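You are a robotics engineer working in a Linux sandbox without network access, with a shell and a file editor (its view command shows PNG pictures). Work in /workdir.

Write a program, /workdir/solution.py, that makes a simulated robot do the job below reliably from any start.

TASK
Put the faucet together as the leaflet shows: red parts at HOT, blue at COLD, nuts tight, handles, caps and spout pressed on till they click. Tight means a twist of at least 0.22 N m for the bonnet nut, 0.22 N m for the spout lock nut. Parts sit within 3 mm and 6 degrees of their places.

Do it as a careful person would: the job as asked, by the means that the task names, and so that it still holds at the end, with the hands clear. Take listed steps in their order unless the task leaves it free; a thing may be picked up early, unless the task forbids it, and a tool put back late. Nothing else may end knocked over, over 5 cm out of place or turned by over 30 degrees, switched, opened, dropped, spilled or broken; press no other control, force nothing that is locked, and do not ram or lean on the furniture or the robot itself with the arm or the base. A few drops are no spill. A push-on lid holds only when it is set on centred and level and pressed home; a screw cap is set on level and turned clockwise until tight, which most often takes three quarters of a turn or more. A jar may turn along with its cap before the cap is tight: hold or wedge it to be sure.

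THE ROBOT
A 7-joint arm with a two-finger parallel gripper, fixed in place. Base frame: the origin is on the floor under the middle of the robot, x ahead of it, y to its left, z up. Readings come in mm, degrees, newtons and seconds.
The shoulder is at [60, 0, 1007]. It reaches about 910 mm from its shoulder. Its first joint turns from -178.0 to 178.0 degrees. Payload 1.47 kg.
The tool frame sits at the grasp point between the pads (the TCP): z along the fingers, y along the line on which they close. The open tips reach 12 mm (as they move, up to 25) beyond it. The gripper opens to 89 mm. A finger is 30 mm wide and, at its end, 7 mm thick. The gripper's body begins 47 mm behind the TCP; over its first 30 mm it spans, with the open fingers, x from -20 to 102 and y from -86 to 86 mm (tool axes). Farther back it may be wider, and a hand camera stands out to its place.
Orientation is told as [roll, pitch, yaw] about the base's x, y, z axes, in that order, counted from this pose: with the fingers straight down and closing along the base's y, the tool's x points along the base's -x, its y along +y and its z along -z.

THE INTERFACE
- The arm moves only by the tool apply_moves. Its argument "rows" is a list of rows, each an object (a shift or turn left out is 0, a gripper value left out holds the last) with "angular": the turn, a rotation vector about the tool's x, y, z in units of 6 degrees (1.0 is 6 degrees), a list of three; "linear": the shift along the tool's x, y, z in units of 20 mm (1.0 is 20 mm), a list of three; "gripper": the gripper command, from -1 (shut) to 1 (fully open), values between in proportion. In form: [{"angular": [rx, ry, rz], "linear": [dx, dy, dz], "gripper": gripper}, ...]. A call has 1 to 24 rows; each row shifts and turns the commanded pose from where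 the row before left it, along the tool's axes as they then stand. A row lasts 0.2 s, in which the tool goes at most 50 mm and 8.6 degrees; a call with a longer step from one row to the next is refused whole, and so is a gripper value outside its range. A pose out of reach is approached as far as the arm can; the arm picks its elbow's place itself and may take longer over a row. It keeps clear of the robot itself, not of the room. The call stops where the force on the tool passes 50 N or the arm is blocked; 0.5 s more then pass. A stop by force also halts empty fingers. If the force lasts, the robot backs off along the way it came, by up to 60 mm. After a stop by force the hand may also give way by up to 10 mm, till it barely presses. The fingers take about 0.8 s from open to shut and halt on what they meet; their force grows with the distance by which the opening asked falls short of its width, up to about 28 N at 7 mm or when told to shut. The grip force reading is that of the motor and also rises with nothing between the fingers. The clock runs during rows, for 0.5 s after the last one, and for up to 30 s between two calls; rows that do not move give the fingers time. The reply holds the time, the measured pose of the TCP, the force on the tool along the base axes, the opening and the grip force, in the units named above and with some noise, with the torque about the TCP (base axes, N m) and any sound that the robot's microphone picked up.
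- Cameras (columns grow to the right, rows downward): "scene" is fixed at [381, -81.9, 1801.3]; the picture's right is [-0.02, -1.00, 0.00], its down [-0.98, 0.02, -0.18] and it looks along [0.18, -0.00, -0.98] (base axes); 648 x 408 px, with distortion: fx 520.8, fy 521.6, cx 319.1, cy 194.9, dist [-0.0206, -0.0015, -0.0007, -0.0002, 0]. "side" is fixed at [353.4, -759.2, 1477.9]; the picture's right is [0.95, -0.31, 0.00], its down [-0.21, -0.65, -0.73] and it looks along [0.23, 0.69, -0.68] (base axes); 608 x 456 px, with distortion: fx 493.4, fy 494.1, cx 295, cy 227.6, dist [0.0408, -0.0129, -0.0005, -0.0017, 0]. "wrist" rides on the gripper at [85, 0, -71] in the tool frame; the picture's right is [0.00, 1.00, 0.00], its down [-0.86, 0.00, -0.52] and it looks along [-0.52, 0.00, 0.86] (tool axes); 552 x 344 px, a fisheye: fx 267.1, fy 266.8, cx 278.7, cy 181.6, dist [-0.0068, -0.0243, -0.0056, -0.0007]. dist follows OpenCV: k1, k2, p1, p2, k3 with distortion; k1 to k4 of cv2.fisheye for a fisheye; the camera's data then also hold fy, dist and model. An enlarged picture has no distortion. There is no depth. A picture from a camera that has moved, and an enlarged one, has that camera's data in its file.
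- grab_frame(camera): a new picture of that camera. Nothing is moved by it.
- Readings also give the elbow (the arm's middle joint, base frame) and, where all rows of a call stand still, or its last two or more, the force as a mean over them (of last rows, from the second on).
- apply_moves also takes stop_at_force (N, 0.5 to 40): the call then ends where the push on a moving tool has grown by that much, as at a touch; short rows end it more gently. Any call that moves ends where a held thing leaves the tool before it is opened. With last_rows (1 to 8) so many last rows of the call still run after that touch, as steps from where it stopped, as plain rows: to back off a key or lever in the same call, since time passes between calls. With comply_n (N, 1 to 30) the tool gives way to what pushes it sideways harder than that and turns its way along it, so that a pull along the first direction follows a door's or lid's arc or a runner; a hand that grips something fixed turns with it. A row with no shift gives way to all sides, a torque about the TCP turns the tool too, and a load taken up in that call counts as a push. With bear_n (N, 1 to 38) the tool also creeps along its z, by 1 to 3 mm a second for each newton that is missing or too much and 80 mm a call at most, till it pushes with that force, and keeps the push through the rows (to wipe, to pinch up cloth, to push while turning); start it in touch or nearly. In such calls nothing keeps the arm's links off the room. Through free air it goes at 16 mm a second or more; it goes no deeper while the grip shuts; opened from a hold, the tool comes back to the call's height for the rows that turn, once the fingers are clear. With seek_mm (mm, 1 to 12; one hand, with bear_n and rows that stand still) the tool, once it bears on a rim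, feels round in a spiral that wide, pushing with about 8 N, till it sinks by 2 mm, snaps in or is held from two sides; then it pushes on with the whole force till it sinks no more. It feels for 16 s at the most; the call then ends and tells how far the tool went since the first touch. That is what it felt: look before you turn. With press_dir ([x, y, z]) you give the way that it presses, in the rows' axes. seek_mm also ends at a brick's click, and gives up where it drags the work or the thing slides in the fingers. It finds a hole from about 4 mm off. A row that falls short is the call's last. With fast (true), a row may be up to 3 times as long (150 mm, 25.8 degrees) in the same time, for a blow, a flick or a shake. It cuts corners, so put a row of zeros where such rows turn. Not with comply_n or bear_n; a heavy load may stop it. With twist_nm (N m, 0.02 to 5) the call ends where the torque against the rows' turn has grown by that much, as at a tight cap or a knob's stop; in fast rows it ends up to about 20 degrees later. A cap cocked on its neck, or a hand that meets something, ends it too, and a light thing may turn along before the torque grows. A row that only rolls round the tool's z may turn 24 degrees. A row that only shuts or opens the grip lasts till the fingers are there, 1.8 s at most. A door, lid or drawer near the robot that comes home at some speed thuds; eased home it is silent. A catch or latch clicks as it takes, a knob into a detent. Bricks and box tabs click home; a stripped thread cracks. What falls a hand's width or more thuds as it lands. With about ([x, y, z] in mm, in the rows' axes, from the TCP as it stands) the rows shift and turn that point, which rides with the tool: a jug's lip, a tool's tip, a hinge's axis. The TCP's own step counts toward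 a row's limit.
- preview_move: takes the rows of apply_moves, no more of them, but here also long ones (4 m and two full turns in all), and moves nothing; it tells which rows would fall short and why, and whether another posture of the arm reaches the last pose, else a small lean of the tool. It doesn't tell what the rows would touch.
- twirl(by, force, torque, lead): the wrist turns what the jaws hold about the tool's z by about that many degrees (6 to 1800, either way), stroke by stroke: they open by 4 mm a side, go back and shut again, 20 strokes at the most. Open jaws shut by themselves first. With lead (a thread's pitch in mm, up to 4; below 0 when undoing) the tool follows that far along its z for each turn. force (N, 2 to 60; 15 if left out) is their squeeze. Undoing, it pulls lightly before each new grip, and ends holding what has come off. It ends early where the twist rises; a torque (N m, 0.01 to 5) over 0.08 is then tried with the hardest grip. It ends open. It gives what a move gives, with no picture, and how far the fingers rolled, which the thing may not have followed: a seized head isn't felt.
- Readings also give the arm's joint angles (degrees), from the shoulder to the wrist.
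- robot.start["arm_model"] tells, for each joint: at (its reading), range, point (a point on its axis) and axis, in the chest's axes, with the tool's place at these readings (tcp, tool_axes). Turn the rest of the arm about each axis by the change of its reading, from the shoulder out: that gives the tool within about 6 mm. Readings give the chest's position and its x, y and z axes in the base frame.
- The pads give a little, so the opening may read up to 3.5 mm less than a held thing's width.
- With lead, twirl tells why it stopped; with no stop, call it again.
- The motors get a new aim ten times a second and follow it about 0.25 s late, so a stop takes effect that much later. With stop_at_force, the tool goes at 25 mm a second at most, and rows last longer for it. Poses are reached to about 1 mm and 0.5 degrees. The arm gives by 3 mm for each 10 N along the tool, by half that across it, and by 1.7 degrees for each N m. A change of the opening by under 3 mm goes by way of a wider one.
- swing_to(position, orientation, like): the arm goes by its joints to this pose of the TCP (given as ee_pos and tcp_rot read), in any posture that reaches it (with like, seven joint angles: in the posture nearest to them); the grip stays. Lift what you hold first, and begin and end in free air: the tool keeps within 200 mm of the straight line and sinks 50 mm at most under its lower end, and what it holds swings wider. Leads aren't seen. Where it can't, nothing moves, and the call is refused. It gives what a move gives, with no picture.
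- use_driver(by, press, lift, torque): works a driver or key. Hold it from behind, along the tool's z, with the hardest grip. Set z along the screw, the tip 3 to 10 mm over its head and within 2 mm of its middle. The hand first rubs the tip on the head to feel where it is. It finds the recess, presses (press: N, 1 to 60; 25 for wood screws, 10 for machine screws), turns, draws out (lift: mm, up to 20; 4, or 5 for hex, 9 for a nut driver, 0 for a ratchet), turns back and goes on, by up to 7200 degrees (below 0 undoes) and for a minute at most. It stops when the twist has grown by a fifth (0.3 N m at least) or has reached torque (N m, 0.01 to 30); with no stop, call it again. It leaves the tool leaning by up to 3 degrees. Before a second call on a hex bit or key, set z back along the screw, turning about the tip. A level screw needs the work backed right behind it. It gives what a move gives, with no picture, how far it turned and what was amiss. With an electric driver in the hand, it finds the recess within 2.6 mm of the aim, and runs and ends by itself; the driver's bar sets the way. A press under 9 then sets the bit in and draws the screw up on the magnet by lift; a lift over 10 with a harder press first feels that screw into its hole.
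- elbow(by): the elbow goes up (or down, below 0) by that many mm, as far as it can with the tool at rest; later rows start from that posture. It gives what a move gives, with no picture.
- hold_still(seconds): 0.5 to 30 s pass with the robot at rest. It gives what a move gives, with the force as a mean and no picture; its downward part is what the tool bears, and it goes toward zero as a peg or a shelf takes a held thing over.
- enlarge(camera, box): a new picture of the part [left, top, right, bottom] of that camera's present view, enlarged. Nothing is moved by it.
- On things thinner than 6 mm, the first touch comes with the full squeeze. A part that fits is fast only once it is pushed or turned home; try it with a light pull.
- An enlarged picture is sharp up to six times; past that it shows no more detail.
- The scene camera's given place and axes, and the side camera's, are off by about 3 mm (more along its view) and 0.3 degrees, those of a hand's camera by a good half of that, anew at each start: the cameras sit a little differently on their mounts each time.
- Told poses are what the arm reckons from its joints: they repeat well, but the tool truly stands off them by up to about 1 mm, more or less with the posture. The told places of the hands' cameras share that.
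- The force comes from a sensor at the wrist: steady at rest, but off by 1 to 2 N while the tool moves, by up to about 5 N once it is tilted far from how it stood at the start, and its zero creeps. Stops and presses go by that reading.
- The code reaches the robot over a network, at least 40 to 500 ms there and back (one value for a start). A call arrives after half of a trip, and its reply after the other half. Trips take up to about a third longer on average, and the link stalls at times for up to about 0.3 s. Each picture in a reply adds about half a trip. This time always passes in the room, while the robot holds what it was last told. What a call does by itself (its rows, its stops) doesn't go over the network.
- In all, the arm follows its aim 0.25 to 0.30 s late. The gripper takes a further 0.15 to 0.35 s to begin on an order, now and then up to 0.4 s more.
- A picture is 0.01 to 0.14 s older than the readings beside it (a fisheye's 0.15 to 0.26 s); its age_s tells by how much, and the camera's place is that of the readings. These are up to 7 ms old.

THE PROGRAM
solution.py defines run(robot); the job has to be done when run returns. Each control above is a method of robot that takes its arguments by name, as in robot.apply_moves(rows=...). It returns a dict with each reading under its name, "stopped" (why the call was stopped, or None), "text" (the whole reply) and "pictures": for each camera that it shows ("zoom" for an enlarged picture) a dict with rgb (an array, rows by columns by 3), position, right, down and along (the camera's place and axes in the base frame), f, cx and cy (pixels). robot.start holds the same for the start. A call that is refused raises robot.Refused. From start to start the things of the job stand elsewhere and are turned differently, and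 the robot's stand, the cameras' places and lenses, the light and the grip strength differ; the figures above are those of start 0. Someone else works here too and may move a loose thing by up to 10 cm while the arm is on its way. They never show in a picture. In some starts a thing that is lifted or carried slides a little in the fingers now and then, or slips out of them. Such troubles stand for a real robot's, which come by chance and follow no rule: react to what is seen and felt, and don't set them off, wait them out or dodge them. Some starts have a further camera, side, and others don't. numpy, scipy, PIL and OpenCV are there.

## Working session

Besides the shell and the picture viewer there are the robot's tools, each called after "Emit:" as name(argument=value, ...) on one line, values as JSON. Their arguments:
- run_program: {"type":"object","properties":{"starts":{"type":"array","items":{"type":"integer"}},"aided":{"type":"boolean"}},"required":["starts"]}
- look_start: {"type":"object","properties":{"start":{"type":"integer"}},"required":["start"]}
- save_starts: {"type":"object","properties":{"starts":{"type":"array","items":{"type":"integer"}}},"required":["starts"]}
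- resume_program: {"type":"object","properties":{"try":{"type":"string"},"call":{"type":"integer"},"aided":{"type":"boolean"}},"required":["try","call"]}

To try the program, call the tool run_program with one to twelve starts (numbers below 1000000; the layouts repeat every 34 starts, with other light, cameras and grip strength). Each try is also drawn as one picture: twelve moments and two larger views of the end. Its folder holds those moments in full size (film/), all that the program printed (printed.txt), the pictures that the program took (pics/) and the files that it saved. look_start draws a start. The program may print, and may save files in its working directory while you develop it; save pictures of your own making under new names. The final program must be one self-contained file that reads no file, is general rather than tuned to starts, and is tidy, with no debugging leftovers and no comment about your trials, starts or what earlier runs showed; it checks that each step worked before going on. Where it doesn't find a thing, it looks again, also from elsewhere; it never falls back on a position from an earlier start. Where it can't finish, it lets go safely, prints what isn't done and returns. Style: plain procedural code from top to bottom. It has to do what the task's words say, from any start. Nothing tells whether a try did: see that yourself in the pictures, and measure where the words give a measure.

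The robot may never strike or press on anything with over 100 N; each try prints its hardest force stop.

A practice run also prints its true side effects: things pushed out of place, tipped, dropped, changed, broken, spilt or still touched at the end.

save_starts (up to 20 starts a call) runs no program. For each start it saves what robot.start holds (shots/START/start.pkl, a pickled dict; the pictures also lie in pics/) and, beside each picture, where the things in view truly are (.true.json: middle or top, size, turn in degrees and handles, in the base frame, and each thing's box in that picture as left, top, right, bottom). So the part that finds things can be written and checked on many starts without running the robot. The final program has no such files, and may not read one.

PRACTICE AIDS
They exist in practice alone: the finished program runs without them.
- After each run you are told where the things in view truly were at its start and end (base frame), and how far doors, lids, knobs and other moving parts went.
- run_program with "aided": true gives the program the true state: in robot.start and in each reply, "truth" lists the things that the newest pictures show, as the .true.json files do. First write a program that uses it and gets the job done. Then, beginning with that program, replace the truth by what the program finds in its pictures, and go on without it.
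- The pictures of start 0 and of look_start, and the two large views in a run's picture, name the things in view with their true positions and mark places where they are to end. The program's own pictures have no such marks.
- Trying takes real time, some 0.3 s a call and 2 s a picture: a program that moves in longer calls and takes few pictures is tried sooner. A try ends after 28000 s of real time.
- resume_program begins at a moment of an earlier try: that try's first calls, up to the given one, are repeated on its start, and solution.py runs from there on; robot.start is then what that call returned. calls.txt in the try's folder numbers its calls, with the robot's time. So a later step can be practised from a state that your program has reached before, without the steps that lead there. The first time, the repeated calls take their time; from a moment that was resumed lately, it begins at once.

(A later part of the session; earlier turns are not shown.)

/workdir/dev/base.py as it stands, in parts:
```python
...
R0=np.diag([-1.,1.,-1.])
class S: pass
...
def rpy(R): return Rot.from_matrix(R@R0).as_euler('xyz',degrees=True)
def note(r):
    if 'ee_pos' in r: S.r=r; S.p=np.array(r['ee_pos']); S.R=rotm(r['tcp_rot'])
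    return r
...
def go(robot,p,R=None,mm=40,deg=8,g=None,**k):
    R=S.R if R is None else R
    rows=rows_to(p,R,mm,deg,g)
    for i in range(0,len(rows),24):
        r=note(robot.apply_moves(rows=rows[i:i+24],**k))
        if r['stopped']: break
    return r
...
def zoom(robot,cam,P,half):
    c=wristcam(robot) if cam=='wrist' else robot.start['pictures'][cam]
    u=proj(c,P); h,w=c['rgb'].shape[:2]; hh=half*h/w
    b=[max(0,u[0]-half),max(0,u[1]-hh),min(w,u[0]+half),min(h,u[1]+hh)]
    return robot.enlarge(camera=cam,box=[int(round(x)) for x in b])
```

```bash
cd /workdir; sed 's/chest position[^|]*1.0\]\]//' runs/003_start0/printed.txt; ls runs/003_start0/pics | wc -l; python3 - <<'E'
from PIL import Image
import glob
f=sorted(glob.glob('runs/003_start0/pics/*.png')); print(f)
z=[x for x in f if 'zoom' in x]
W=Image.new('RGB',(608*2,456*3))
for j,n in enumerate(z): W.paste(Image.open(n),((j%2)*608,(j//2)*456))
W.paste(Image.open([x for x in f if 'wrist' in x][-1]),(608,912))
W.save('pics/m.png')
E
```

```text
go | clock: 1.8; ee_pos: [479.5, -249.9, 949.5]; tcp_rot: [-0.1, 0.1, -18.1]; ft_force: [0.2, 0.1, 0.1]; ft_torque: [-0.02, 0.04, -0.01]; opening: 88.8; finger_force: 0.1; joint angles: [75.0, -48.6, -84.6, 110.8, -49.3, 80.4, -157.6]; elbow: [54.8, -222.9, 1205.0]; joints allow a turn about the tool's z of: [360.0, -20.0];  | stopped None []
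grip 1 | clock: 2.7; ee_pos: [479.5, -249.6, 949.7]; tcp_rot: [-0.2, -0.2, -18.1]; ft_force: [0.1, 0.0, 0.0]; mean force: [0.08, -0.01, 0.04]; ft_torque: [-0.01, 0.02, -0.01]; opening: 88.8; finger_force: 0.0; joint angles: [74.8, -48.6, -84.4, 111.1, -49.5, 80.2, -157.5]; elbow: [54.0, -222.1, 1205.0]; joints allow a turn about the tool's z of: [360.0, -20.0];  | stopped None []
grip 0.4 | clock: 4.6; ee_pos: [479.5, -249.6, 949.7]; tcp_rot: [-0.2, -0.2, -18.1]; ft_force: [0.1, 0.0, 0.0]; mean force: [0.1, 0.01, 0.03]; ft_torque: [-0.01, 0.03, 0.0]; opening: 62.0; finger_force: 0.2; joint angles: [74.8, -48.6, -84.4, 111.1, -49.5, 80.2, -157.5]; elbow: [54.0, -222.1, 1205.0]; joints allow a turn about the tool's z of: [360.0, -20.0];  | stopped None []
grip -0.2 | clock: 6.5; ee_pos: [479.5, -249.6, 949.7]; tcp_rot: [-0.2, -0.2, -18.1]; ft_force: [0.1, 0.0, 0.0]; mean force: [0.12, 0.01, 0.03]; ft_torque: [0.0, 0.03, -0.01]; opening: 36.0; finger_force: 0.0; joint angles: [74.8, -48.6, -84.4, 111.1, -49.5, 80.2, -157.5]; elbow: [54.0, -222.1, 1205.0]; joints allow a turn about the tool's z of: [360.0, -20.0];  | stopped None []
grip -1 | clock: 8.4; ee_pos: [479.5, -249.6, 949.7]; tcp_rot: [-0.2, -0.2, -18.1]; ft_force: [0.2, 0.0, 0.0]; mean force: [0.15, -0.03, 0.03]; ft_torque: [0.0, 0.04, -0.01]; opening: 0.0; finger_force: 23.1; joint angles: [74.8, -48.6, -84.4, 111.1, -49.5, 80.2, -157.5]; elbow: [54.0, -222.1, 1205.0]; joints allow a turn about the tool's z of: [360.0, -20.0];  | stopped None []
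go | clock: 10.4; ee_pos: [480.0, -249.5, 949.4]; tcp_rot: [0.2, -0.1, 14.2]; ft_force: [0.2, -0.1, -0.4]; ft_torque: [0.03, 0.05, 0.01]; opening: 88.8; finger_force: 0.1; joint angles: [90.7, -94.1, -58.8, 107.3, -84.0, 120.8, -175.6]; elbow: [108.9, -294.1, 1012.9]; out of reach, approached as far as the arm can: row 5 (row 5: joint 7 at its end (1 is at the shoulder); short by 0.0 mm and 6.0 degrees); joints allow a turn about the tool's z of: [360.0, 0.0];  | stopped None []
go | clock: 12.3; ee_pos: [519.6, -180.5, 800.7]; tcp_rot: [-0.3, 0.0, -0.2]; ft_force: [0.3, -0.1, 0.0]; ft_torque: [0.01, 0.03, 0.0]; opening: 88.8; finger_force: 0.0; joint angles: [91.0, -98.2, -79.6, 116.2, -93.1, 103.0, -153.8]; elbow: [116.9, -290.4, 975.1]; joints allow a turn about the tool's z of: [330.0, -20.0];  | stopped None []
go | clock: 13.3; ee_pos: [530.8, -182.4, 789.8]; tcp_rot: [0.3, 0.1, -0.1]; ft_force: [-0.2, -0.1, 0.3]; ft_torque: [0.02, -0.01, 0.0]; opening: 88.8; finger_force: 0.1; joint angles: [92.2, -95.4, -82.6, 113.6, -91.8, 99.0, -154.7]; elbow: [123.3, -290.0, 986.2]; joints allow a turn about the tool's z of: [330.0, -20.0];  | stopped None []
touch -1 | clock: 17.9; ee_pos: [530.7, -182.3, 765.0]; tcp_rot: [0.2, 0.1, -0.1]; ft_force: [-0.1, 0.2, 0.8]; ft_torque: [0.01, 0.04, 0.0]; opening: 0.0; finger_force: 20.3; joint angles: [91.6, -96.3, -85.7, 113.9, -93.8, 96.5, -154.8]; elbow: [121.0, -290.1, 979.0]; joints allow a turn about the tool's z of: [330.0, -20.0]; ; stopped in row 10: the force on the tool changed by as much as was asked; the commanded pose now lies on the row's line, as far along as the tool got | stopped stopped in row 10: the force on the tool changed by as much as was asked; the commanded pose now lies on the row's line, as far along as the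 tool got []
 | clock: 19.6; ee_pos: [530.9, -182.3, 765.0]; tcp_rot: [0.2, 0.1, -0.1]; ft_force: [0.1, 0.1, 0.3]; mean force: [0.08, 0.0, 0.4]; ft_torque: [-0.02, 0.04, 0.0]; opening: 0.0; finger_force: 20.6; joint angles: [91.6, -96.4, -85.7, 113.9, -93.9, 96.5, -154.8]; elbow: [120.9, -290.0, 977.9];  | stopped None []
up | clock: 20.4; ee_pos: [529.5, -182.2, 780.3]; tcp_rot: [-0.3, -0.3, -0.1]; ft_force: [-0.1, -0.1, 0.0]; ft_torque: [0.0, -0.01, 0.0]; opening: 0.0; finger_force: 20.1; joint angles: [91.3, -95.0, -84.3, 114.7, -92.6, 97.1, -154.3]; elbow: [119.2, -290.9, 986.2]; joints allow a turn about the tool's z of: [330.0, -20.0];  | stopped None []
touch -0.6 | clock: 23.7; ee_pos: [529.6, -182.5, 765.9]; tcp_rot: [-0.1, -0.1, 0.1]; ft_force: [-0.2, -0.2, 0.9]; ft_torque: [0.03, 0.05, 0.01]; opening: 18.0; finger_force: 0.0; joint angles: [91.3, -95.5, -86.1, 114.5, -93.5, 95.7, -154.8]; elbow: [119.0, -290.9, 983.0]; joints allow a turn about the tool's z of: [330.0, -20.0]; ; stopped in row 7: the force on the tool changed by as much as was asked; the commanded pose now lies on the row's line, as far along as the tool got | stopped stopped in row 7: the force on the tool changed by as much as was asked; the commanded pose now lies on the row's line, as far along as the tool got []
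 | clock: 25.4; ee_pos: [529.7, -182.5, 765.9]; tcp_rot: [-0.2, -0.2, 0.1]; ft_force: [-0.1, -0.3, 0.4]; mean force: [-0.06, -0.23, 0.4]; ft_torque: [0.04, 0.02, 0.0]; opening: 18.0; finger_force: 0.0; joint angles: [91.2, -95.5, -86.1, 114.5, -93.6, 95.7, -154.8]; elbow: [119.0, -290.9, 983.0];  | stopped None []
up | clock: 26.2; ee_pos: [530.4, -181.1, 780.2]; tcp_rot: [0.4, 0.3, 0.2]; ft_force: [0.0, -0.3, 0.1]; ft_torque: [0.03, 0.02, -0.01]; opening: 18.0; finger_force: 0.1; joint angles: [91.9, -94.3, -84.6, 113.7, -91.4, 96.7, -154.8]; elbow: [122.0, -291.0, 990.1]; joints allow a turn about the tool's z of: [330.0, -20.0];  | stopped None []
touch -0.2 | clock: 29.6; ee_pos: [530.1, -182.0, 765.1]; tcp_rot: [0.4, 0.3, 0.1]; ft_force: [-0.2, 0.0, 0.7]; ft_torque: [0.01, 0.02, -0.01]; opening: 36.0; finger_force: 0.0; joint angles: [91.6, -94.9, -86.5, 113.8, -92.6, 95.2, -155.0]; elbow: [120.1, -291.0, 985.1]; joints allow a turn about the tool's z of: [330.0, -20.0]; ; stopped in row 7: the force on the tool changed by as much as was asked; the commanded pose now lies on the row's line, as far along as the tool got | stopped stopped in row 7: the force on the tool changed by as much as was asked; the commanded pose now lies on the row's line, as far along as the tool got []
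 | clock: 31.2; ee_pos: [530.1, -181.9, 765.1]; tcp_rot: [-0.1, 0.3, 0.1]; ft_force: [0.1, -0.1, 0.2]; mean force: [0.01, -0.08, 0.25]; ft_torque: [0.0, 0.02, 0.0]; opening: 36.0; finger_force: 0.0; joint angles: [91.7, -94.6, -86.6, 114.0, -92.8, 95.3, -154.7]; elbow: [121.0, -291.0, 986.1];  | stopped None []
up | clock: 32.1; ee_pos: [529.7, -181.7, 780.0]; tcp_rot: [-0.2, -0.3, 0.1]; ft_force: [0.1, -0.1, 0.0]; ft_torque: [0.02, 0.03, 0.0]; opening: 36.0; finger_force: 0.0; joint angles: [91.3, -93.6, -85.2, 114.6, -91.5, 95.7, -154.5]; elbow: [118.9, -291.1, 993.1]; joints allow a turn about the tool's z of: [330.0, -20.0];  | stopped None []
up | clock: 33.2; ee_pos: [530.3, -182.7, 849.8]; tcp_rot: [0.3, 0.0, -0.3]; ft_force: [0.4, 0.2, -0.1]; ft_torque: [-0.02, 0.06, -0.01]; opening: 36.0; finger_force: 0.0; joint angles: [93.0, -89.3, -77.5, 111.7, -84.3, 101.2, -154.4]; elbow: [126.1, -290.0, 1021.8]; joints allow a turn about the tool's z of: [330.0, -20.0];  | stopped None []
up | clock: 34.6; ee_pos: [545.2, -310.4, 850.1]; tcp_rot: [0.1, 0.2, 0.2]; ft_force: [0.4, -0.2, 0.0]; ft_torque: [0.01, 0.07, 0.0]; opening: 36.0; finger_force: 0.1; joint angles: [93.3, -88.4, -78.4, 93.9, -87.4, 101.6, -172.5]; elbow: [127.7, -289.0, 1026.3]; joints allow a turn about the tool's z of: [350.0, 0.0];  | stopped None []
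up | clock: 35.5; ee_pos: [545.4, -310.1, 847.0]; tcp_rot: [0.0, 0.1, 3.3]; ft_force: [-0.1, -0.1, 0.1]; ft_torque: [0.01, -0.01, 0.0]; opening: 36.0; finger_force: 0.1; joint angles: [93.7, -90.8, -76.7, 94.3, -89.8, 103.4, -175.4]; elbow: [130.1, -288.9, 1015.2]; out of reach, approached as far as the arm can: row 1 (row 1: joint 7 at its end (1 is at the shoulder); short by 3.0 mm and 4.0 degrees); joints allow a turn about the tool's z of: [350.0, 0.0];  | stopped None []
touch 0.2 | clock: 44.4; ee_pos: [553.9, -309.8, 762.8]; tcp_rot: [0.0, 0.1, 3.2]; ft_force: [0.0, 0.1, 0.5]; ft_torque: [0.03, 0.01, 0.01]; opening: 53.2; finger_force: 0.2; joint angles: [93.3, -90.4, -89.3, 94.5, -90.3, 90.9, -175.5]; elbow: [129.2, -289.9, 1005.8]; joints allow a turn about the tool's z of: [350.0, 0.0]; ; stopped in row 7: the force on the tool changed by as much as was asked; the commanded pose now lies on the row's line, as far along as the tool got | stopped stopped in row 7: the force on the tool changed by as much as was asked; the commanded pose now lies on the row's line, as far along as the tool got []
 | clock: 46.0; ee_pos: [554.0, -309.9, 762.8]; tcp_rot: [0.0, 0.1, 3.2]; ft_force: [0.0, 0.0, 0.2]; mean force: [0.01, 0.1, 0.24]; ft_torque: [0.0, 0.01, 0.01]; opening: 52.8; finger_force: 0.0; joint angles: [93.3, -90.4, -89.3, 94.5, -90.3, 90.9, -175.4]; elbow: [129.0, -289.1, 1006.1];  | stopped None []
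up | clock: 46.9; ee_pos: [554.0, -309.9, 762.8]; tcp_rot: [0.0, 0.1, 3.2]; ft_force: [0.1, 0.0, 0.1]; ft_torque: [-0.01, 0.02, 0.01]; opening: 52.8; finger_force: 0.0; joint angles: [93.3, -90.4, -89.3, 94.5, -90.3, 90.9, -175.4]; elbow: [129.0, -289.1, 1006.1]; out of reach, approached as far as the arm can: row 1 (row 1: joint 7 at its end (1 is at the shoulder); short by 2.0 mm and 8.0 degrees); joints allow a turn about the tool's z of: [350.0, 0.0];  | stopped None []
touch 0.6 | clock: 49.5; ee_pos: [553.9, -309.7, 758.8]; tcp_rot: [0.1, 0.1, 3.2]; ft_force: [0.0, 0.3, 0.6]; ft_torque: [0.03, 0.04, 0.01]; opening: 71.2; finger_force: 0.1; joint angles: [93.3, -90.5, -89.7, 94.4, -90.4, 90.4, -175.5]; elbow: [130.0, -289.0, 1005.1]; joints allow a turn about the tool's z of: [350.0, 0.0]; ; stopped in row 3: the force on the tool changed by as much as was asked; the commanded pose now lies on the row's line, as far along as the tool got | stopped stopped in row 3: the force on the tool changed by as much as was asked; the commanded pose now lies on the row's line, as far along as the tool got []
 | clock: 51.2; ee_pos: [553.9, -309.8, 758.9]; tcp_rot: [0.0, 0.1, 3.2]; ft_force: [0.0, 0.1, 0.5]; mean force: [0.07, 0.2, 0.52]; ft_torque: [0.03, 0.01, 0.0]; opening: 71.2; finger_force: 0.1; joint angles: [93.3, -90.5, -89.7, 94.4, -90.5, 90.4, -175.5]; elbow: [130.0, -289.0, 1005.1];  | stopped None []
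up | clock: 52.0; ee_pos: [553.9, -309.8, 758.9]; tcp_rot: [0.0, 0.1, 3.2]; ft_force: [0.1, 0.2, 0.6]; ft_torque: [0.01, 0.03, 0.0]; opening: 71.2; finger_force: 0.2; joint angles: [93.3, -90.5, -89.7, 94.4, -90.5, 90.4, -175.5]; elbow: [130.0, -289.0, 1005.1]; out of reach, approached as far as the arm can: row 1 (row 1: joint 7 at its end (1 is at the shoulder); short by 2.0 mm and 8.0 degrees); joints allow a turn about the tool's z of: [350.0, 0.0];  | stopped None []
touch 1 | clock: 54.8; ee_pos: [555.6, -310.1, 755.2]; tcp_rot: [-0.1, 0.1, 3.2]; ft_force: [-0.1, 0.5, 0.8]; ft_torque: [-0.07, 0.02, 0.0]; opening: 88.8; finger_force: 0.2; joint angles: [93.6, -90.6, -90.2, 94.1, -90.7, 89.9, -175.5]; elbow: [130.9, -289.0, 1004.0]; joints allow a turn about the tool's z of: [350.0, 0.0]; ; stopped in row 4: the force on the tool changed by as much as was asked; the commanded pose now lies on the row's line, as far along as the tool got | stopped stopped in row 4: the force on the tool changed by as much as was asked; the commanded pose now lies on the row's line, as far along as the tool got []
 | clock: 56.4; ee_pos: [554.5, -309.4, 755.1]; tcp_rot: [0.0, 0.1, 3.2]; ft_force: [0.0, -0.1, -0.1]; mean force: [0.03, 0.04, 0.09]; ft_torque: [0.0, 0.01, 0.01]; opening: 88.8; finger_force: 0.1; joint angles: [93.4, -90.6, -90.2, 94.4, -90.6, 90.0, -175.4]; elbow: [130.0, -289.0, 1004.1];  | stopped None []
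up | clock: 57.8; ee_pos: [553.4, -311.7, 839.2]; tcp_rot: [-0.1, -0.2, 2.8]; ft_force: [0.1, -0.1, -0.1]; ft_torque: [0.0, 0.03, 0.0]; opening: 88.8; finger_force: 0.1; joint angles: [95.3, -93.1, -75.8, 92.8, -92.5, 104.1, -175.4]; elbow: [137.9, -286.9, 1004.1]; out of reach, approached as far as the arm can: row 3 (row 3: joint 7 at its end (1 is at the shoulder); short by 11.0 mm and 0.0 degrees); joints allow a turn about the tool's z of: [350.0, 0.0];  | stopped None []
{'stopped': None, 'text': 'would fall short: row 1 (row 1: joint 7 at its end (1 is at the shoulder); short by 51.0 mm and 1.0 degrees; another posture of the arm reaches the last pose)', 'would fall short': 'row 1 (row 1: joint 7 at its end (1 is at the shoulder); short by 51.0 mm and 1.0 degrees; another posture of the arm reaches the last pose)', 'pictures': {}}
{'stopped': None, 'text': 'would fall short: row 2, 3 (row 2: joint 7 at its end (1 is at the shoulder); short by 80.0 mm and 0.0 degrees; no clear posture reaches the last pose from here)', 'would fall short': 'row 2, 3 (row 2: joint 7 at its end (1 is at the shoulder); short by 80.0 mm and 0.0 degrees; no clear posture reaches the last pose from here)', 'pictures': {}}
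24
['runs/003_start0/pics/000_scene.png', 'runs/003_start0/pics/000_side.png', 'runs/003_start0/pics/000_wrist.png', 'runs/003_start0/pics/003_zoom.png', 'runs/003_start0/pics/004_wrist.png', 'runs/003_start0/pics/006_zoom.png', 'runs/003_start0/pics/007_wrist.png', 'runs/003_start0/pics/010_zoom.png', 'runs/003_start0/pics/011_wrist.png', 'runs/003_start0/pics/013_zoom.png', 'runs/003_start0/pics/014_wrist.png', 'runs/003_start0/pics/016_zoom.png']
```

View /workdir/pics/m.png

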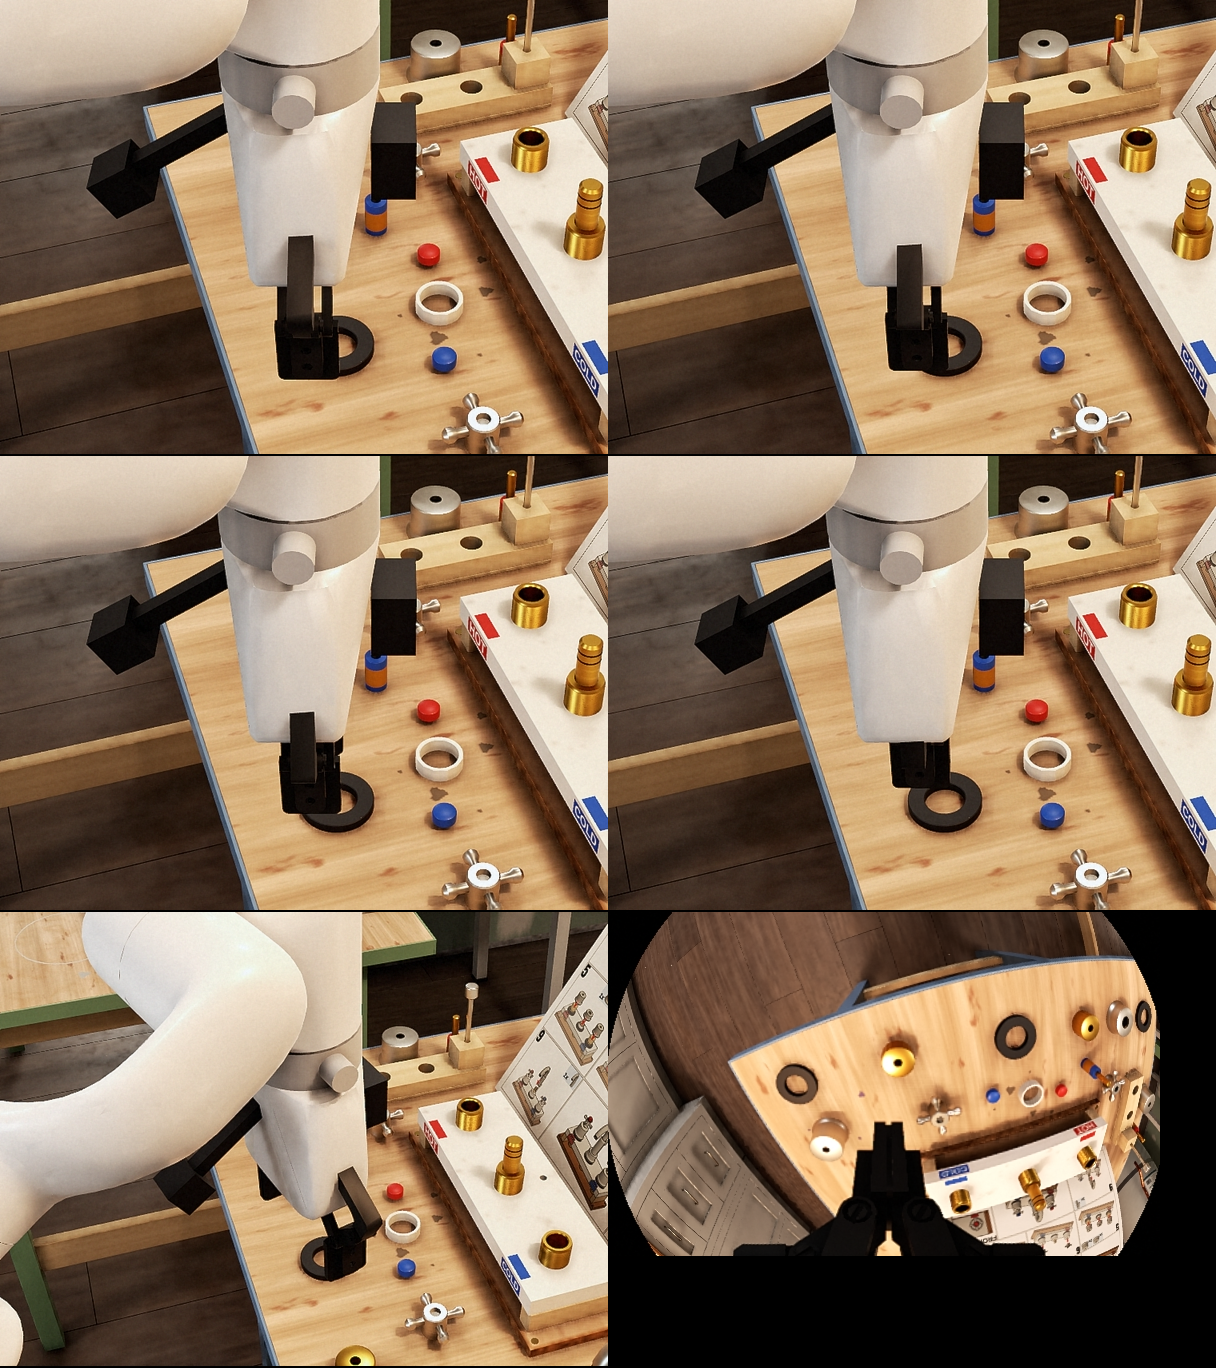

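```bash
cd /workdir; cat >> dev/base.py <<'E'
def short(r,tag=''):
    keys=['clock','ee_pos','tcp_rot','ft_force','mean force','ft_torque','opening','finger_force','joint angles']
    extra=[l for l in r['text'].split('\n') if not any(l.startswith(k) for k in keys+['chest','elbow','joints allow'])]
    print(tag,'|',' '.join(str(r[k]) for k in keys if k in r),'|',extra)
def Rz(d): return Rot.from_euler('z',d,degrees=True).as_matrix()
def Ry(d): return Rot.from_euler('y',d,degrees=True).as_matrix()
def deck(robot):
    rod=[t for t in robot.start['truth'] if t['name']=='lift rod'][0]; S.yaw=rod['yaw']+90
    S.o=np.array(rod['centre'][:2]+[0.])-Rz(S.yaw)@[60,250,0]
def W(x,y,z): return S.o+Rz(S.yaw)@[x,y,z]
def tool(az,lean=0):
    "camera side of the hand toward azimuth az (deck frame)"
    return Rz(S.yaw+az+180)@R0@Ry(lean)
E
cat > solution.py <<'E'
exec(open('/workdir/dev/base.py').read())
def run(robot):
    note(robot.start); deck(robot)
    p=W(-150,0,1000); az=np.degrees(np.arctan2(p[1],p[0]-60))
    short(note(robot.swing_to(position=list(p),orientation=list(rpy(tool(90))),like=[az,0,0,100,0,80,-90])),'swing')
    print(p,rpy(tool(90)))
    for k in range(6): short(note(robot.apply_moves(rows=[{'linear':[0.025,0,0]}])),'x+.5')
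    for k in range(6): short(note(robot.apply_moves(rows=[{'linear':[-0.025,0,0]}])),'x-.5')
    for k in range(3): short(note(robot.apply_moves(rows=[{'linear':[0,0,0]}])),'0')
    for k in range(3):
        short(note(robot.apply_moves(rows=[{'linear':[0,1,0]}]*3)),'y+60')
        short(note(robot.apply_moves(rows=[{'linear':[0,-1,0]}]*3)),'y-60')
    for k in range(2):
        short(note(robot.apply_moves(rows=[{'linear':[0,0,1]}]*3+[{}]*3)),'z+60')
        short(note(robot.apply_moves(rows=[{'linear':[0,0,-1]}]*3+[{}]*3)),'z-60')
    for az in (90,-90):
        go(robot,W(-60,0,1000),tool(az/90)); go(robot,W(-60,0,1000),tool(az))
        for y in (101.6,0,-101.6):
            short(go(robot,W(0,y,900),tool(az)),f'look {az} {y}')
            zoom(robot,'wrist',W(0,y,825),70)
        robot.grab_frame(camera='wrist')
        short(go(robot,W(-60,0,1000),tool(az)))
    for P in (W(0,0,780),W(0,120,780),W(0,-120,780),W(20,-250,810),W(0,250,790)):
        zoom(robot,'side',P,55); zoom(robot,'scene',P,55)
E
```

```text
(no output)
```

Emit:
run_program(starts=[13], aided=true)

```text
start 13: the program ran to its end; ended at 59 s after 56 calls; force stops 0; side effects: none; picture: runs/004_start13/film.png
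truly, at the start (base frame, mm): base ring middle [294.0, 242.0, 744.0], turned -59.0 degrees; base ring middle [441.0, 181.0, 744.0], turned 21.0 degrees; base ring middle [576.0, -16.0, 744.0], turned 178.0 degrees; red cartridge middle [396.0, 280.0, 771.0], turned 57.0 degrees; tall trim bell middle [405.0, 433.0, 757.0], turned -54.0 degrees; blue cartridge middle [326.0, 372.0, 771.0], turned 111.0 degrees; tall trim bell middle [517.0, 46.0, 757.0], turned 54.0 degrees; low spout collar middle [509.0, 227.0, 751.0], turned -42.0 degrees; lift rod middle [421.0, 534.0, 805.0], turned -45.0 degrees; bonnet nut middle [372.0, 217.0, 751.0], turned 30.0 degrees; cross handle middle [264.0, 410.0, 753.0], turned -58.0 degrees; red index cap middle [426.0, 338.0, 747.0], turned -148.0 degrees; bonnet nut middle [475.0, 110.0, 751.0], turned -44.0 degrees; cross handle middle [573.0, 107.0, 753.0], turned -53.0 degrees; blue index cap middle [523.0, 141.0, 747.0], turned -111.0 degrees; spout lock nut middle [454.0, 267.0, 746.0], turned -45.0 degrees
truly, at the end (base frame, mm): base ring middle [294.0, 242.0, 744.0], turned -59.0 degrees; base ring middle [441.0, 181.0, 744.0], turned 21.0 degrees; base ring middle [576.0, -16.0, 744.0], turned 178.0 degrees; red cartridge middle [396.0, 280.0, 771.0], turned 57.0 degrees; tall trim bell middle [405.0, 433.0, 757.0], turned -54.0 degrees; blue cartridge middle [326.0, 372.0, 771.0], turned 111.0 degrees; tall trim bell middle [517.0, 46.0, 757.0], turned 54.0 degrees; low spout collar middle [509.0, 227.0, 751.0], turned -42.0 degrees; lift rod middle [421.0, 534.0, 805.0], turned -45.0 degrees; bonnet nut middle [372.0, 217.0, 751.0], turned 30.0 degrees; cross handle middle [264.0, 410.0, 753.0], turned -58.0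 degrees; red index cap middle [426.0, 338.0, 747.0], turned -148.0 degrees; bonnet nut middle [475.0, 110.0, 751.0], turned -44.0 degrees; cross handle middle [573.0, 107.0, 753.0], turned -53.0 degrees; blue index cap middle [523.0, 141.0, 747.0], turned -111.0 degrees; spout lock nut middle [454.0, 267.0, 746.0], turned -45.0 degrees
1, 67.9, -106.7] | []
y+60 | 17.3 [491.9, 251.1, 999.5] [-0.2, 0.0, -45.2] [0.0, 0.0, 0.0] [0.01, 0.01, -0.01] 88.8 0.0 [28.2, 4.8, 2.0, 105.8, -0.2, 69.6, -104.5] | []
y-60 | 18.5 [449.6, 208.5, 999.5] [0.0, 0.0, -45.2] [0.3, 0.1, 0.1] [-0.01, 0.07, -0.01] 88.8 0.1 [27.0, -6.4, 1.1, 118.6, 0.2, 67.8, -106.8] | []
y+60 | 19.7 [491.8, 251.2, 999.7] [-0.2, 0.0, -45.2] [-0.1, -0.1, -0.5] [0.01, 0.0, 0.0] 88.8 0.0 [27.9, 4.8, 2.4, 105.8, -0.2, 69.7, -104.4] | []
y-60 | 20.9 [449.4, 208.9, 999.9] [0.0, 0.0, -45.2] [-0.4, -0.4, -0.4] [0.05, -0.04, -0.01] 88.8 0.1 [26.6, -6.4, 1.5, 118.6, 0.2, 67.9, -106.8] | []
z+60 | 22.7 [449.2, 208.5, 939.8] [-0.2, 0.0, -45.2] [0.1, -0.2, 0.0] [0.23, -0.02, -0.17] [0.03, 0.02, -0.01] 88.8 0.0 [26.5, -3.5, 1.7, 125.5, 0.1, 58.1, -106.7] | []
z-60 | 24.5 [449.2, 208.6, 1000.1] [-0.1, 0.0, -45.2] [0.1, -0.1, -0.1] [0.03, -0.08, 0.1] [0.01, 0.02, -0.01] 88.8 0.2 [26.3, -6.4, 1.8, 118.5, 0.2, 68.0, -106.8] | []
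z+60 | 26.3 [449.6, 208.6, 940.0] [-0.2, 0.0, -45.2] [0.0, -0.1, -0.1] [0.21, 0.0, -0.21] [0.03, 0.0, -0.01] 88.8 0.0 [26.2, -3.4, 2.0, 125.4, 0.1, 58.2, -106.7] | []
z-60 | 28.1 [449.4, 208.6, 1000.1] [-0.1, 0.0, -45.2] [0.2, -0.1, -0.1] [0.06, -0.1, 0.13] [0.02, 0.04, 0.0] 88.8 0.0 [26.0, -6.4, 2.1, 118.4, 0.2, 68.1, -106.8] | []
look 90 101.6 | 36.2 [483.6, 386.3, 901.1] [-0.2, 0.0, -44.7] [0.3, -0.1, 0.0] [0.01, 0.04, 0.0] 88.8 0.1 [32.8, 23.5, 11.2, 97.4, -5.2, 59.8, -89.6] | []
look 90 0 | 37.6 [554.3, 314.3, 899.1] [0.2, 0.0, -45.0] [-0.1, -0.1, -0.1] [0.01, 0.01, -0.01] 88.8 0.0 [25.0, 25.8, 8.9, 94.3, -4.4, 60.1, -99.8] | []
look 90 -101.6 | 40.1 [627.4, 243.7, 899.8] [-0.1, 0.0, -45.1] [0.1, -0.2, -0.1] [0.03, 0.02, -0.01] 88.8 0.1 [17.9, 32.3, 7.0, 83.9, -4.1, 64.2, -109.3] | []
 | 42.5 [513.2, 272.3, 998.6] [-0.1, 0.1, -45.1] [0.3, -0.1, 0.3] [0.02, 0.05, 0.0] 88.8 0.1 [21.1, 10.5, 10.8, 99.0, -2.0, 70.8, -102.5] | []
look -90 101.6 | 51.4 [484.5, 385.7, 899.6] [0.0, 0.2, 135.1] [0.1, -0.4, -0.2] [0.07, 0.02, -0.01] 88.8 0.0 [41.6, 23.2, 0.8, 97.7, -0.6, 59.0, 87.6] | []
look -90 0 | 53.5 [553.5, 316.4, 900.3] [-0.1, -0.2, 135.0] [0.1, 0.0, 0.0] [0.01, 0.01, -0.02] 88.8 0.0 [33.9, 25.6, -1.6, 94.0, 1.0, 60.4, 77.0] | []
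look -90 -101.6 | 55.0 [627.3, 241.7, 899.0] [0.0, -0.1, 134.8] [0.1, -0.5, -0.1] [0.08, 0.01, 0.0] 88.8 0.0 [25.9, 31.9, -3.7, 84.4, 2.3, 63.8, 66.9] | []
 | 57.4 [514.0, 271.9, 1000.0] [0.0, -0.1, 134.9] [-0.1, -0.1, 0.1] [0.02, 0.0, 0.0] 88.8 0.1 [32.3, 10.3, -1.5, 98.9, 0.4, 70.8, 75.8] | []
```

```bash
cd /workdir; cat > dev/mont.py <<'E'
import sys,glob
from PIL import Image, ImageDraw
def mont(files,cols=2,out='/workdir/pics/m.png',scale=1):
    ims=[Image.open(f).convert('RGB') for f in files]
    ims=[i.resize((int(i.width*scale),int(i.height*scale)),Image.LANCZOS) for i in ims]
    w=max(i.width for i in ims); h=max(i.height for i in ims)
    W=Image.new('RGB',(w*cols,h*((len(ims)+cols-1)//cols)))
    for j,i in enumerate(ims):
        ImageDraw.Draw(i).text((3,3),files[j].split('/')[-1],fill=(0,255,0)); W.paste(i,((j%cols)*w,(j//cols)*h))
    W.save(out)
if __name__=='__main__':
    d=sorted(glob.glob(f'/workdir/runs/{int(sys.argv[1]):03d}_*'))[0]; cols=int(sys.argv[2]); sc=float(sys.argv[3])
    f=sorted(glob.glob(d+'/pics/*.png')); sel=sys.argv[4:]
    if len(sel)==1 and ':' in sel[0]:
        a,b=sel[0].split(':'); f=[x for x in f if int(a)<=int(x.split('/')[-1].split('_')[0])<=int(b)]
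    elif sel: f=[x for x in f if str(int(x.split('/')[-1].split('_')[0])) in sel]
    print([x.split('/')[-1] for x in f]); mont(f,cols,scale=sc)
E
cat runs/004*/printed.txt; python3 dev/mont.py 4 2 1 1:999
```

```text
swing | 1.8 [449.6, 209.2, 1000.1] [-0.2, 0.0, -44.8] [0.2, 0.1, 0.1] [0.0, 0.03, 0.0] 88.8 0.1 [27.7, -6.2, 0.5, 118.3, 0.0, 68.1, -107.0] | []
[ 449.28427125  208.73088065 1000.        ] [  0.   0. -45.]
x+.5 | 2.5 [449.4, 209.0, 1000.1] [-0.1, 0.0, -45.2] [0.0, 0.0, 0.0] [0.01, 0.0, 0.0] 88.8 0.1 [27.8, -6.3, 0.4, 118.4, 0.0, 68.1, -106.6] | []
x+.5 | 3.3 [448.8, 210.0, 1000.2] [-0.1, 0.0, -45.2] [0.0, -0.1, -0.3] [0.02, 0.0, 0.0] 88.8 0.0 [27.8, -6.3, 0.5, 118.4, 0.1, 68.1, -106.5] | []
x+.5 | 4.1 [448.8, 209.9, 1000.2] [-0.1, 0.0, -45.2] [0.1, 0.0, 0.1] [0.0, 0.01, 0.0] 88.8 0.1 [27.8, -6.3, 0.5, 118.4, 0.1, 68.1, -106.5] | []
x+.5 | 4.9 [448.0, 210.6, 1000.1] [-0.1, 0.0, -45.2] [0.0, 0.1, -0.1] [-0.02, 0.0, 0.0] 88.8 0.1 [27.9, -6.4, 0.6, 118.4, 0.1, 68.1, -106.4] | []
x+.5 | 5.7 [448.1, 210.5, 1000.2] [-0.1, 0.0, -45.2] [0.2, 0.0, -0.1] [0.0, 0.03, 0.0] 88.8 0.1 [27.9, -6.4, 0.6, 118.4, 0.1, 68.1, -106.4] | []
x+.5 | 6.5 [446.7, 210.8, 1000.2] [-0.1, 0.0, -45.2] [0.1, 0.0, -0.1] [0.01, 0.02, 0.0] 88.8 0.0 [27.9, -6.6, 0.6, 118.7, 0.1, 68.1, -106.3] | []
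x-.5 | 7.3 [446.7, 210.7, 1000.1] [-0.1, 0.0, -45.2] [0.2, -0.2, 0.0] [0.03, 0.03, 0.0] 88.8 0.0 [27.9, -6.6, 0.6, 118.7, 0.1, 68.1, -106.3] | []
x-.5 | 8.1 [448.2, 210.4, 1000.2] [-0.1, 0.0, -45.2] [-0.1, -0.2, -0.2] [0.02, 0.0, -0.01] 88.8 0.0 [27.9, -6.3, 0.6, 118.4, 0.1, 68.1, -106.4] | []
x-.5 | 8.9 [448.1, 210.4, 1000.2] [-0.1, 0.0, -45.2] [-0.2, -0.1, -0.2] [0.02, -0.01, -0.01] 88.8 0.1 [27.9, -6.4, 0.6, 118.4, 0.1, 68.1, -106.4] | []
x-.5 | 9.7 [449.1, 209.5, 1000.3] [-0.1, 0.0, -45.2] [-0.1, 0.0, -0.2] [0.01, -0.02, -0.01] 88.8 0.0 [27.8, -6.3, 0.5, 118.4, 0.1, 68.1, -106.5] | []
x-.5 | 10.5 [449.0, 209.5, 1000.2] [-0.1, 0.0, -45.2] [0.1, 0.0, -0.1] [0.01, 0.02, -0.01] 88.8 0.0 [27.8, -6.3, 0.5, 118.4, 0.1, 68.1, -106.5] | []
x-.5 | 11.3 [449.6, 208.7, 1000.2] [-0.1, 0.0, -45.2] [0.0, 0.1, 0.0] [-0.01, 0.0, -0.01] 88.8 0.0 [27.7, -6.3, 0.4, 118.4, 0.0, 68.1, -106.7] | []
0 | 12.1 [449.5, 208.8, 1000.1] [-0.1, 0.0, -45.2] [0.0, 0.1, -0.2] [0.0, 0.11, -0.05] [-0.01, 0.0, -0.01] 88.8 0.0 [27.8, -6.3, 0.4, 118.4, 0.0, 68.1, -106.6] | []
0 | 12.9 [449.5, 208.8, 1000.1] [-0.1, 0.0, -45.2] [0.1, 0.1, 0.1] [0.0, 0.12, -0.04] [0.0, 0.02, 0.0] 88.8 0.0 [27.8, -6.3, 0.4, 118.4, 0.0, 68.1, -106.6] | []
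0 | 13.7 [449.5, 208.8, 1000.1] [-0.1, 0.0, -45.2] [0.0, 0.2, 0.0] [0.01, 0.11, -0.02] [-0.03, 0.0, 0.0] 88.8 0.0 [27.8, -6.3, 0.4, 118.4, 0.0, 68.1, -106.6] | []
y+60 | 14.9 [491.8, 251.3, 1000.1] [-0.3, 0.0, -45.2] [0.2, -0.2, -0.3] [0.02, 0.03, 0.0] 88.8 0.1 [28.6, 4.8, 1.7, 105.8, -0.2, 69.7, -104.5] | []
y-60 | 16.1 [448.9, 208.9, 1000.0] [0.0, 0.0, -45.2] [0.0, 0.1, -0.1] [0.0, 0.01, -0.01] 88.8 0.0 [27.4, -6.5, 0.8, 118.7, 0.1, 67.9, -106.7] | []
y+60 | 17.3 [491.9, 251.1, 999.5] [-0.2, 0.0, -45.2] [0.0, 0.0, 0.0] [0.01, 0.01, -0.01] 88.8 0.0 [28.2, 4.8, 2.0, 105.8, -0.2, 69.6, -104.5] | []
y-60 | 18.5 [449.6, 208.5, 999.5] [0.0, 0.0, -45.2] [0.3, 0.1, 0.1] [-0.01, 0.07, -0.01] 88.8 0.1 [27.0, -6.4, 1.1, 118.6, 0.2, 67.8, -106.8] | []
y+60 | 19.7 [491.8, 251.2, 999.7] [-0.2, 0.0, -45.2] [-0.1, -0.1, -0.5] [0.01, 0.0, 0.0] 88.8 0.0 [27.9, 4.8, 2.4, 105.8, -0.2, 69.7, -104.4] | []
y-60 | 20.9 [449.4, 208.9, 999.9] [0.0, 0.0, -45.2] [-0.4, -0.4, -0.4] [0.05, -0.04, -0.01] 88.8 0.1 [26.6, -6.4, 1.5, 118.6, 0.2, 67.9, -106.8] | []
z+60 | 22.7 [449.2, 208.5, 939.8] [-0.2, 0.0, -45.2] [0.1, -0.2, 0.0] [0.23, -0.02, -0.17] [0.03, 0.02, -0.01] 88.8 0.0 [26.5, -3.5, 1.7, 125.5, 0.1, 58.1, -106.7] | []
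z-60 | 24.5 [449.2, 208.6, 1000.1] [-0.1, 0.0, -45.2] [0.1, -0.1, -0.1] [0.03, -0.08, 0.1] [0.01, 0.02, -0.01] 88.8 0.2 [26.3, -6.4, 1.8, 118.5, 0.2, 68.0, -106.8] | []
z+60 | 26.3 [449.6, 208.6, 940.0] [-0.2, 0.0, -45.2] [0.0, -0.1, -0.1] [0.21, 0.0, -0.21] [0.03, 0.0, -0.01] 88.8 0.0 [26.2, -3.4, 2.0, 125.4, 0.1, 58.2, -106.7] | []
z-60 | 28.1 [449.4, 208.6, 1000.1] [-0.1, 0.0, -45.2] [0.2, -0.1, -0.1] [0.06, -0.1, 0.13] [0.02, 0.04, 0.0] 88.8 0.0 [26.0, -6.4, 2.1, 118.4, 0.2, 68.1, -106.8] | []
look 90 101.6 | 36.2 [483.6, 386.3, 901.1] [-0.2, 0.0, -44.7] [0.3, -0.1, 0.0] [0.01, 0.04, 0.0] 88.8 0.1 [32.8, 23.5, 11.2, 97.4, -5.2, 59.8, -89.6] | []
look 90 0 | 37.6 [554.3, 314.3, 899.1] [0.2, 0.0, -45.0] [-0.1, -0.1, -0.1] [0.01, 0.01, -0.01] 88.8 0.0 [25.0, 25.8, 8.9, 94.3, -4.4, 60.1, -99.8] | []
look 90 -101.6 | 40.1 [627.4, 243.7, 899.8] [-0.1, 0.0, -45.1] [0.1, -0.2, -0.1] [0.03, 0.02, -0.01] 88.8 0.1 [17.9, 32.3, 7.0, 83.9, -4.1, 64.2, -109.3] | []
 | 42.5 [513.2, 272.3, 998.6] [-0.1, 0.1, -45.1] [0.3, -0.1, 0.3] [0.02, 0.05, 0.0] 88.8 0.1 [21.1, 10.5, 10.8, 99.0, -2.0, 70.8, -102.5] | []
look -90 101.6 | 51.4 [484.5, 385.7, 899.6] [0.0, 0.2, 135.1] [0.1, -0.4, -0.2] [0.07, 0.02, -0.01] 88.8 0.0 [41.6, 23.2, 0.8, 97.7, -0.6, 59.0, 87.6] | []
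look -90 0 | 53.5 [553.5, 316.4, 900.3] [-0.1, -0.2, 135.0] [0.1, 0.0, 0.0] [0.01, 0.01, -0.02] 88.8 0.0 [33.9, 25.6, -1.6, 94.0, 1.0, 60.4, 77.0] | []
look -90 -101.6 | 55.0 [627.3, 241.7, 899.0] [0.0, -0.1, 134.8] [0.1, -0.5, -0.1] [0.08, 0.01, 0.0] 88.8 0.0 [25.9, 31.9, -3.7, 84.4, 2.3, 63.8, 66.9] | []
 | 57.4 [514.0, 271.9, 1000.0] [0.0, -0.1, 134.9] [-0.1, -0.1, 0.1] [0.02, 0.0, 0.0] 88.8 0.1 [32.3, 10.3, -1.5, 98.9, 0.4, 70.8, 75.8] | []
['036_zoom.png', '038_zoom.png', '041_zoom.png', '042_wrist.png', '049_zoom.png', '051_zoom.png', '053_zoom.png', '054_wrist.png', '057_zoom.png', '058_zoom.png', '059_zoom.png', '060_zoom.png', '061_zoom.png', '062_zoom.png', '063_zoom.png', '064_zoom.png', '065_zoom.png', '066_zoom.png']
```

```bash
cd /workdir; python3 dev/mont.py 4 3 1 36 38 41 49 51 53 42 54; cp pics/m.png pics/m1.png; python3 dev/mont.py 4 3 0.9 57 58 59 61 63 64 65 66
```

```text
['036_zoom.png', '038_zoom.png', '041_zoom.png', '042_wrist.png', '049_zoom.png', '051_zoom.png', '053_zoom.png', '054_wrist.png']
['057_zoom.png', '058_zoom.png', '059_zoom.png', '061_zoom.png', '063_zoom.png', '064_zoom.png', '065_zoom.png', '066_zoom.png']
```

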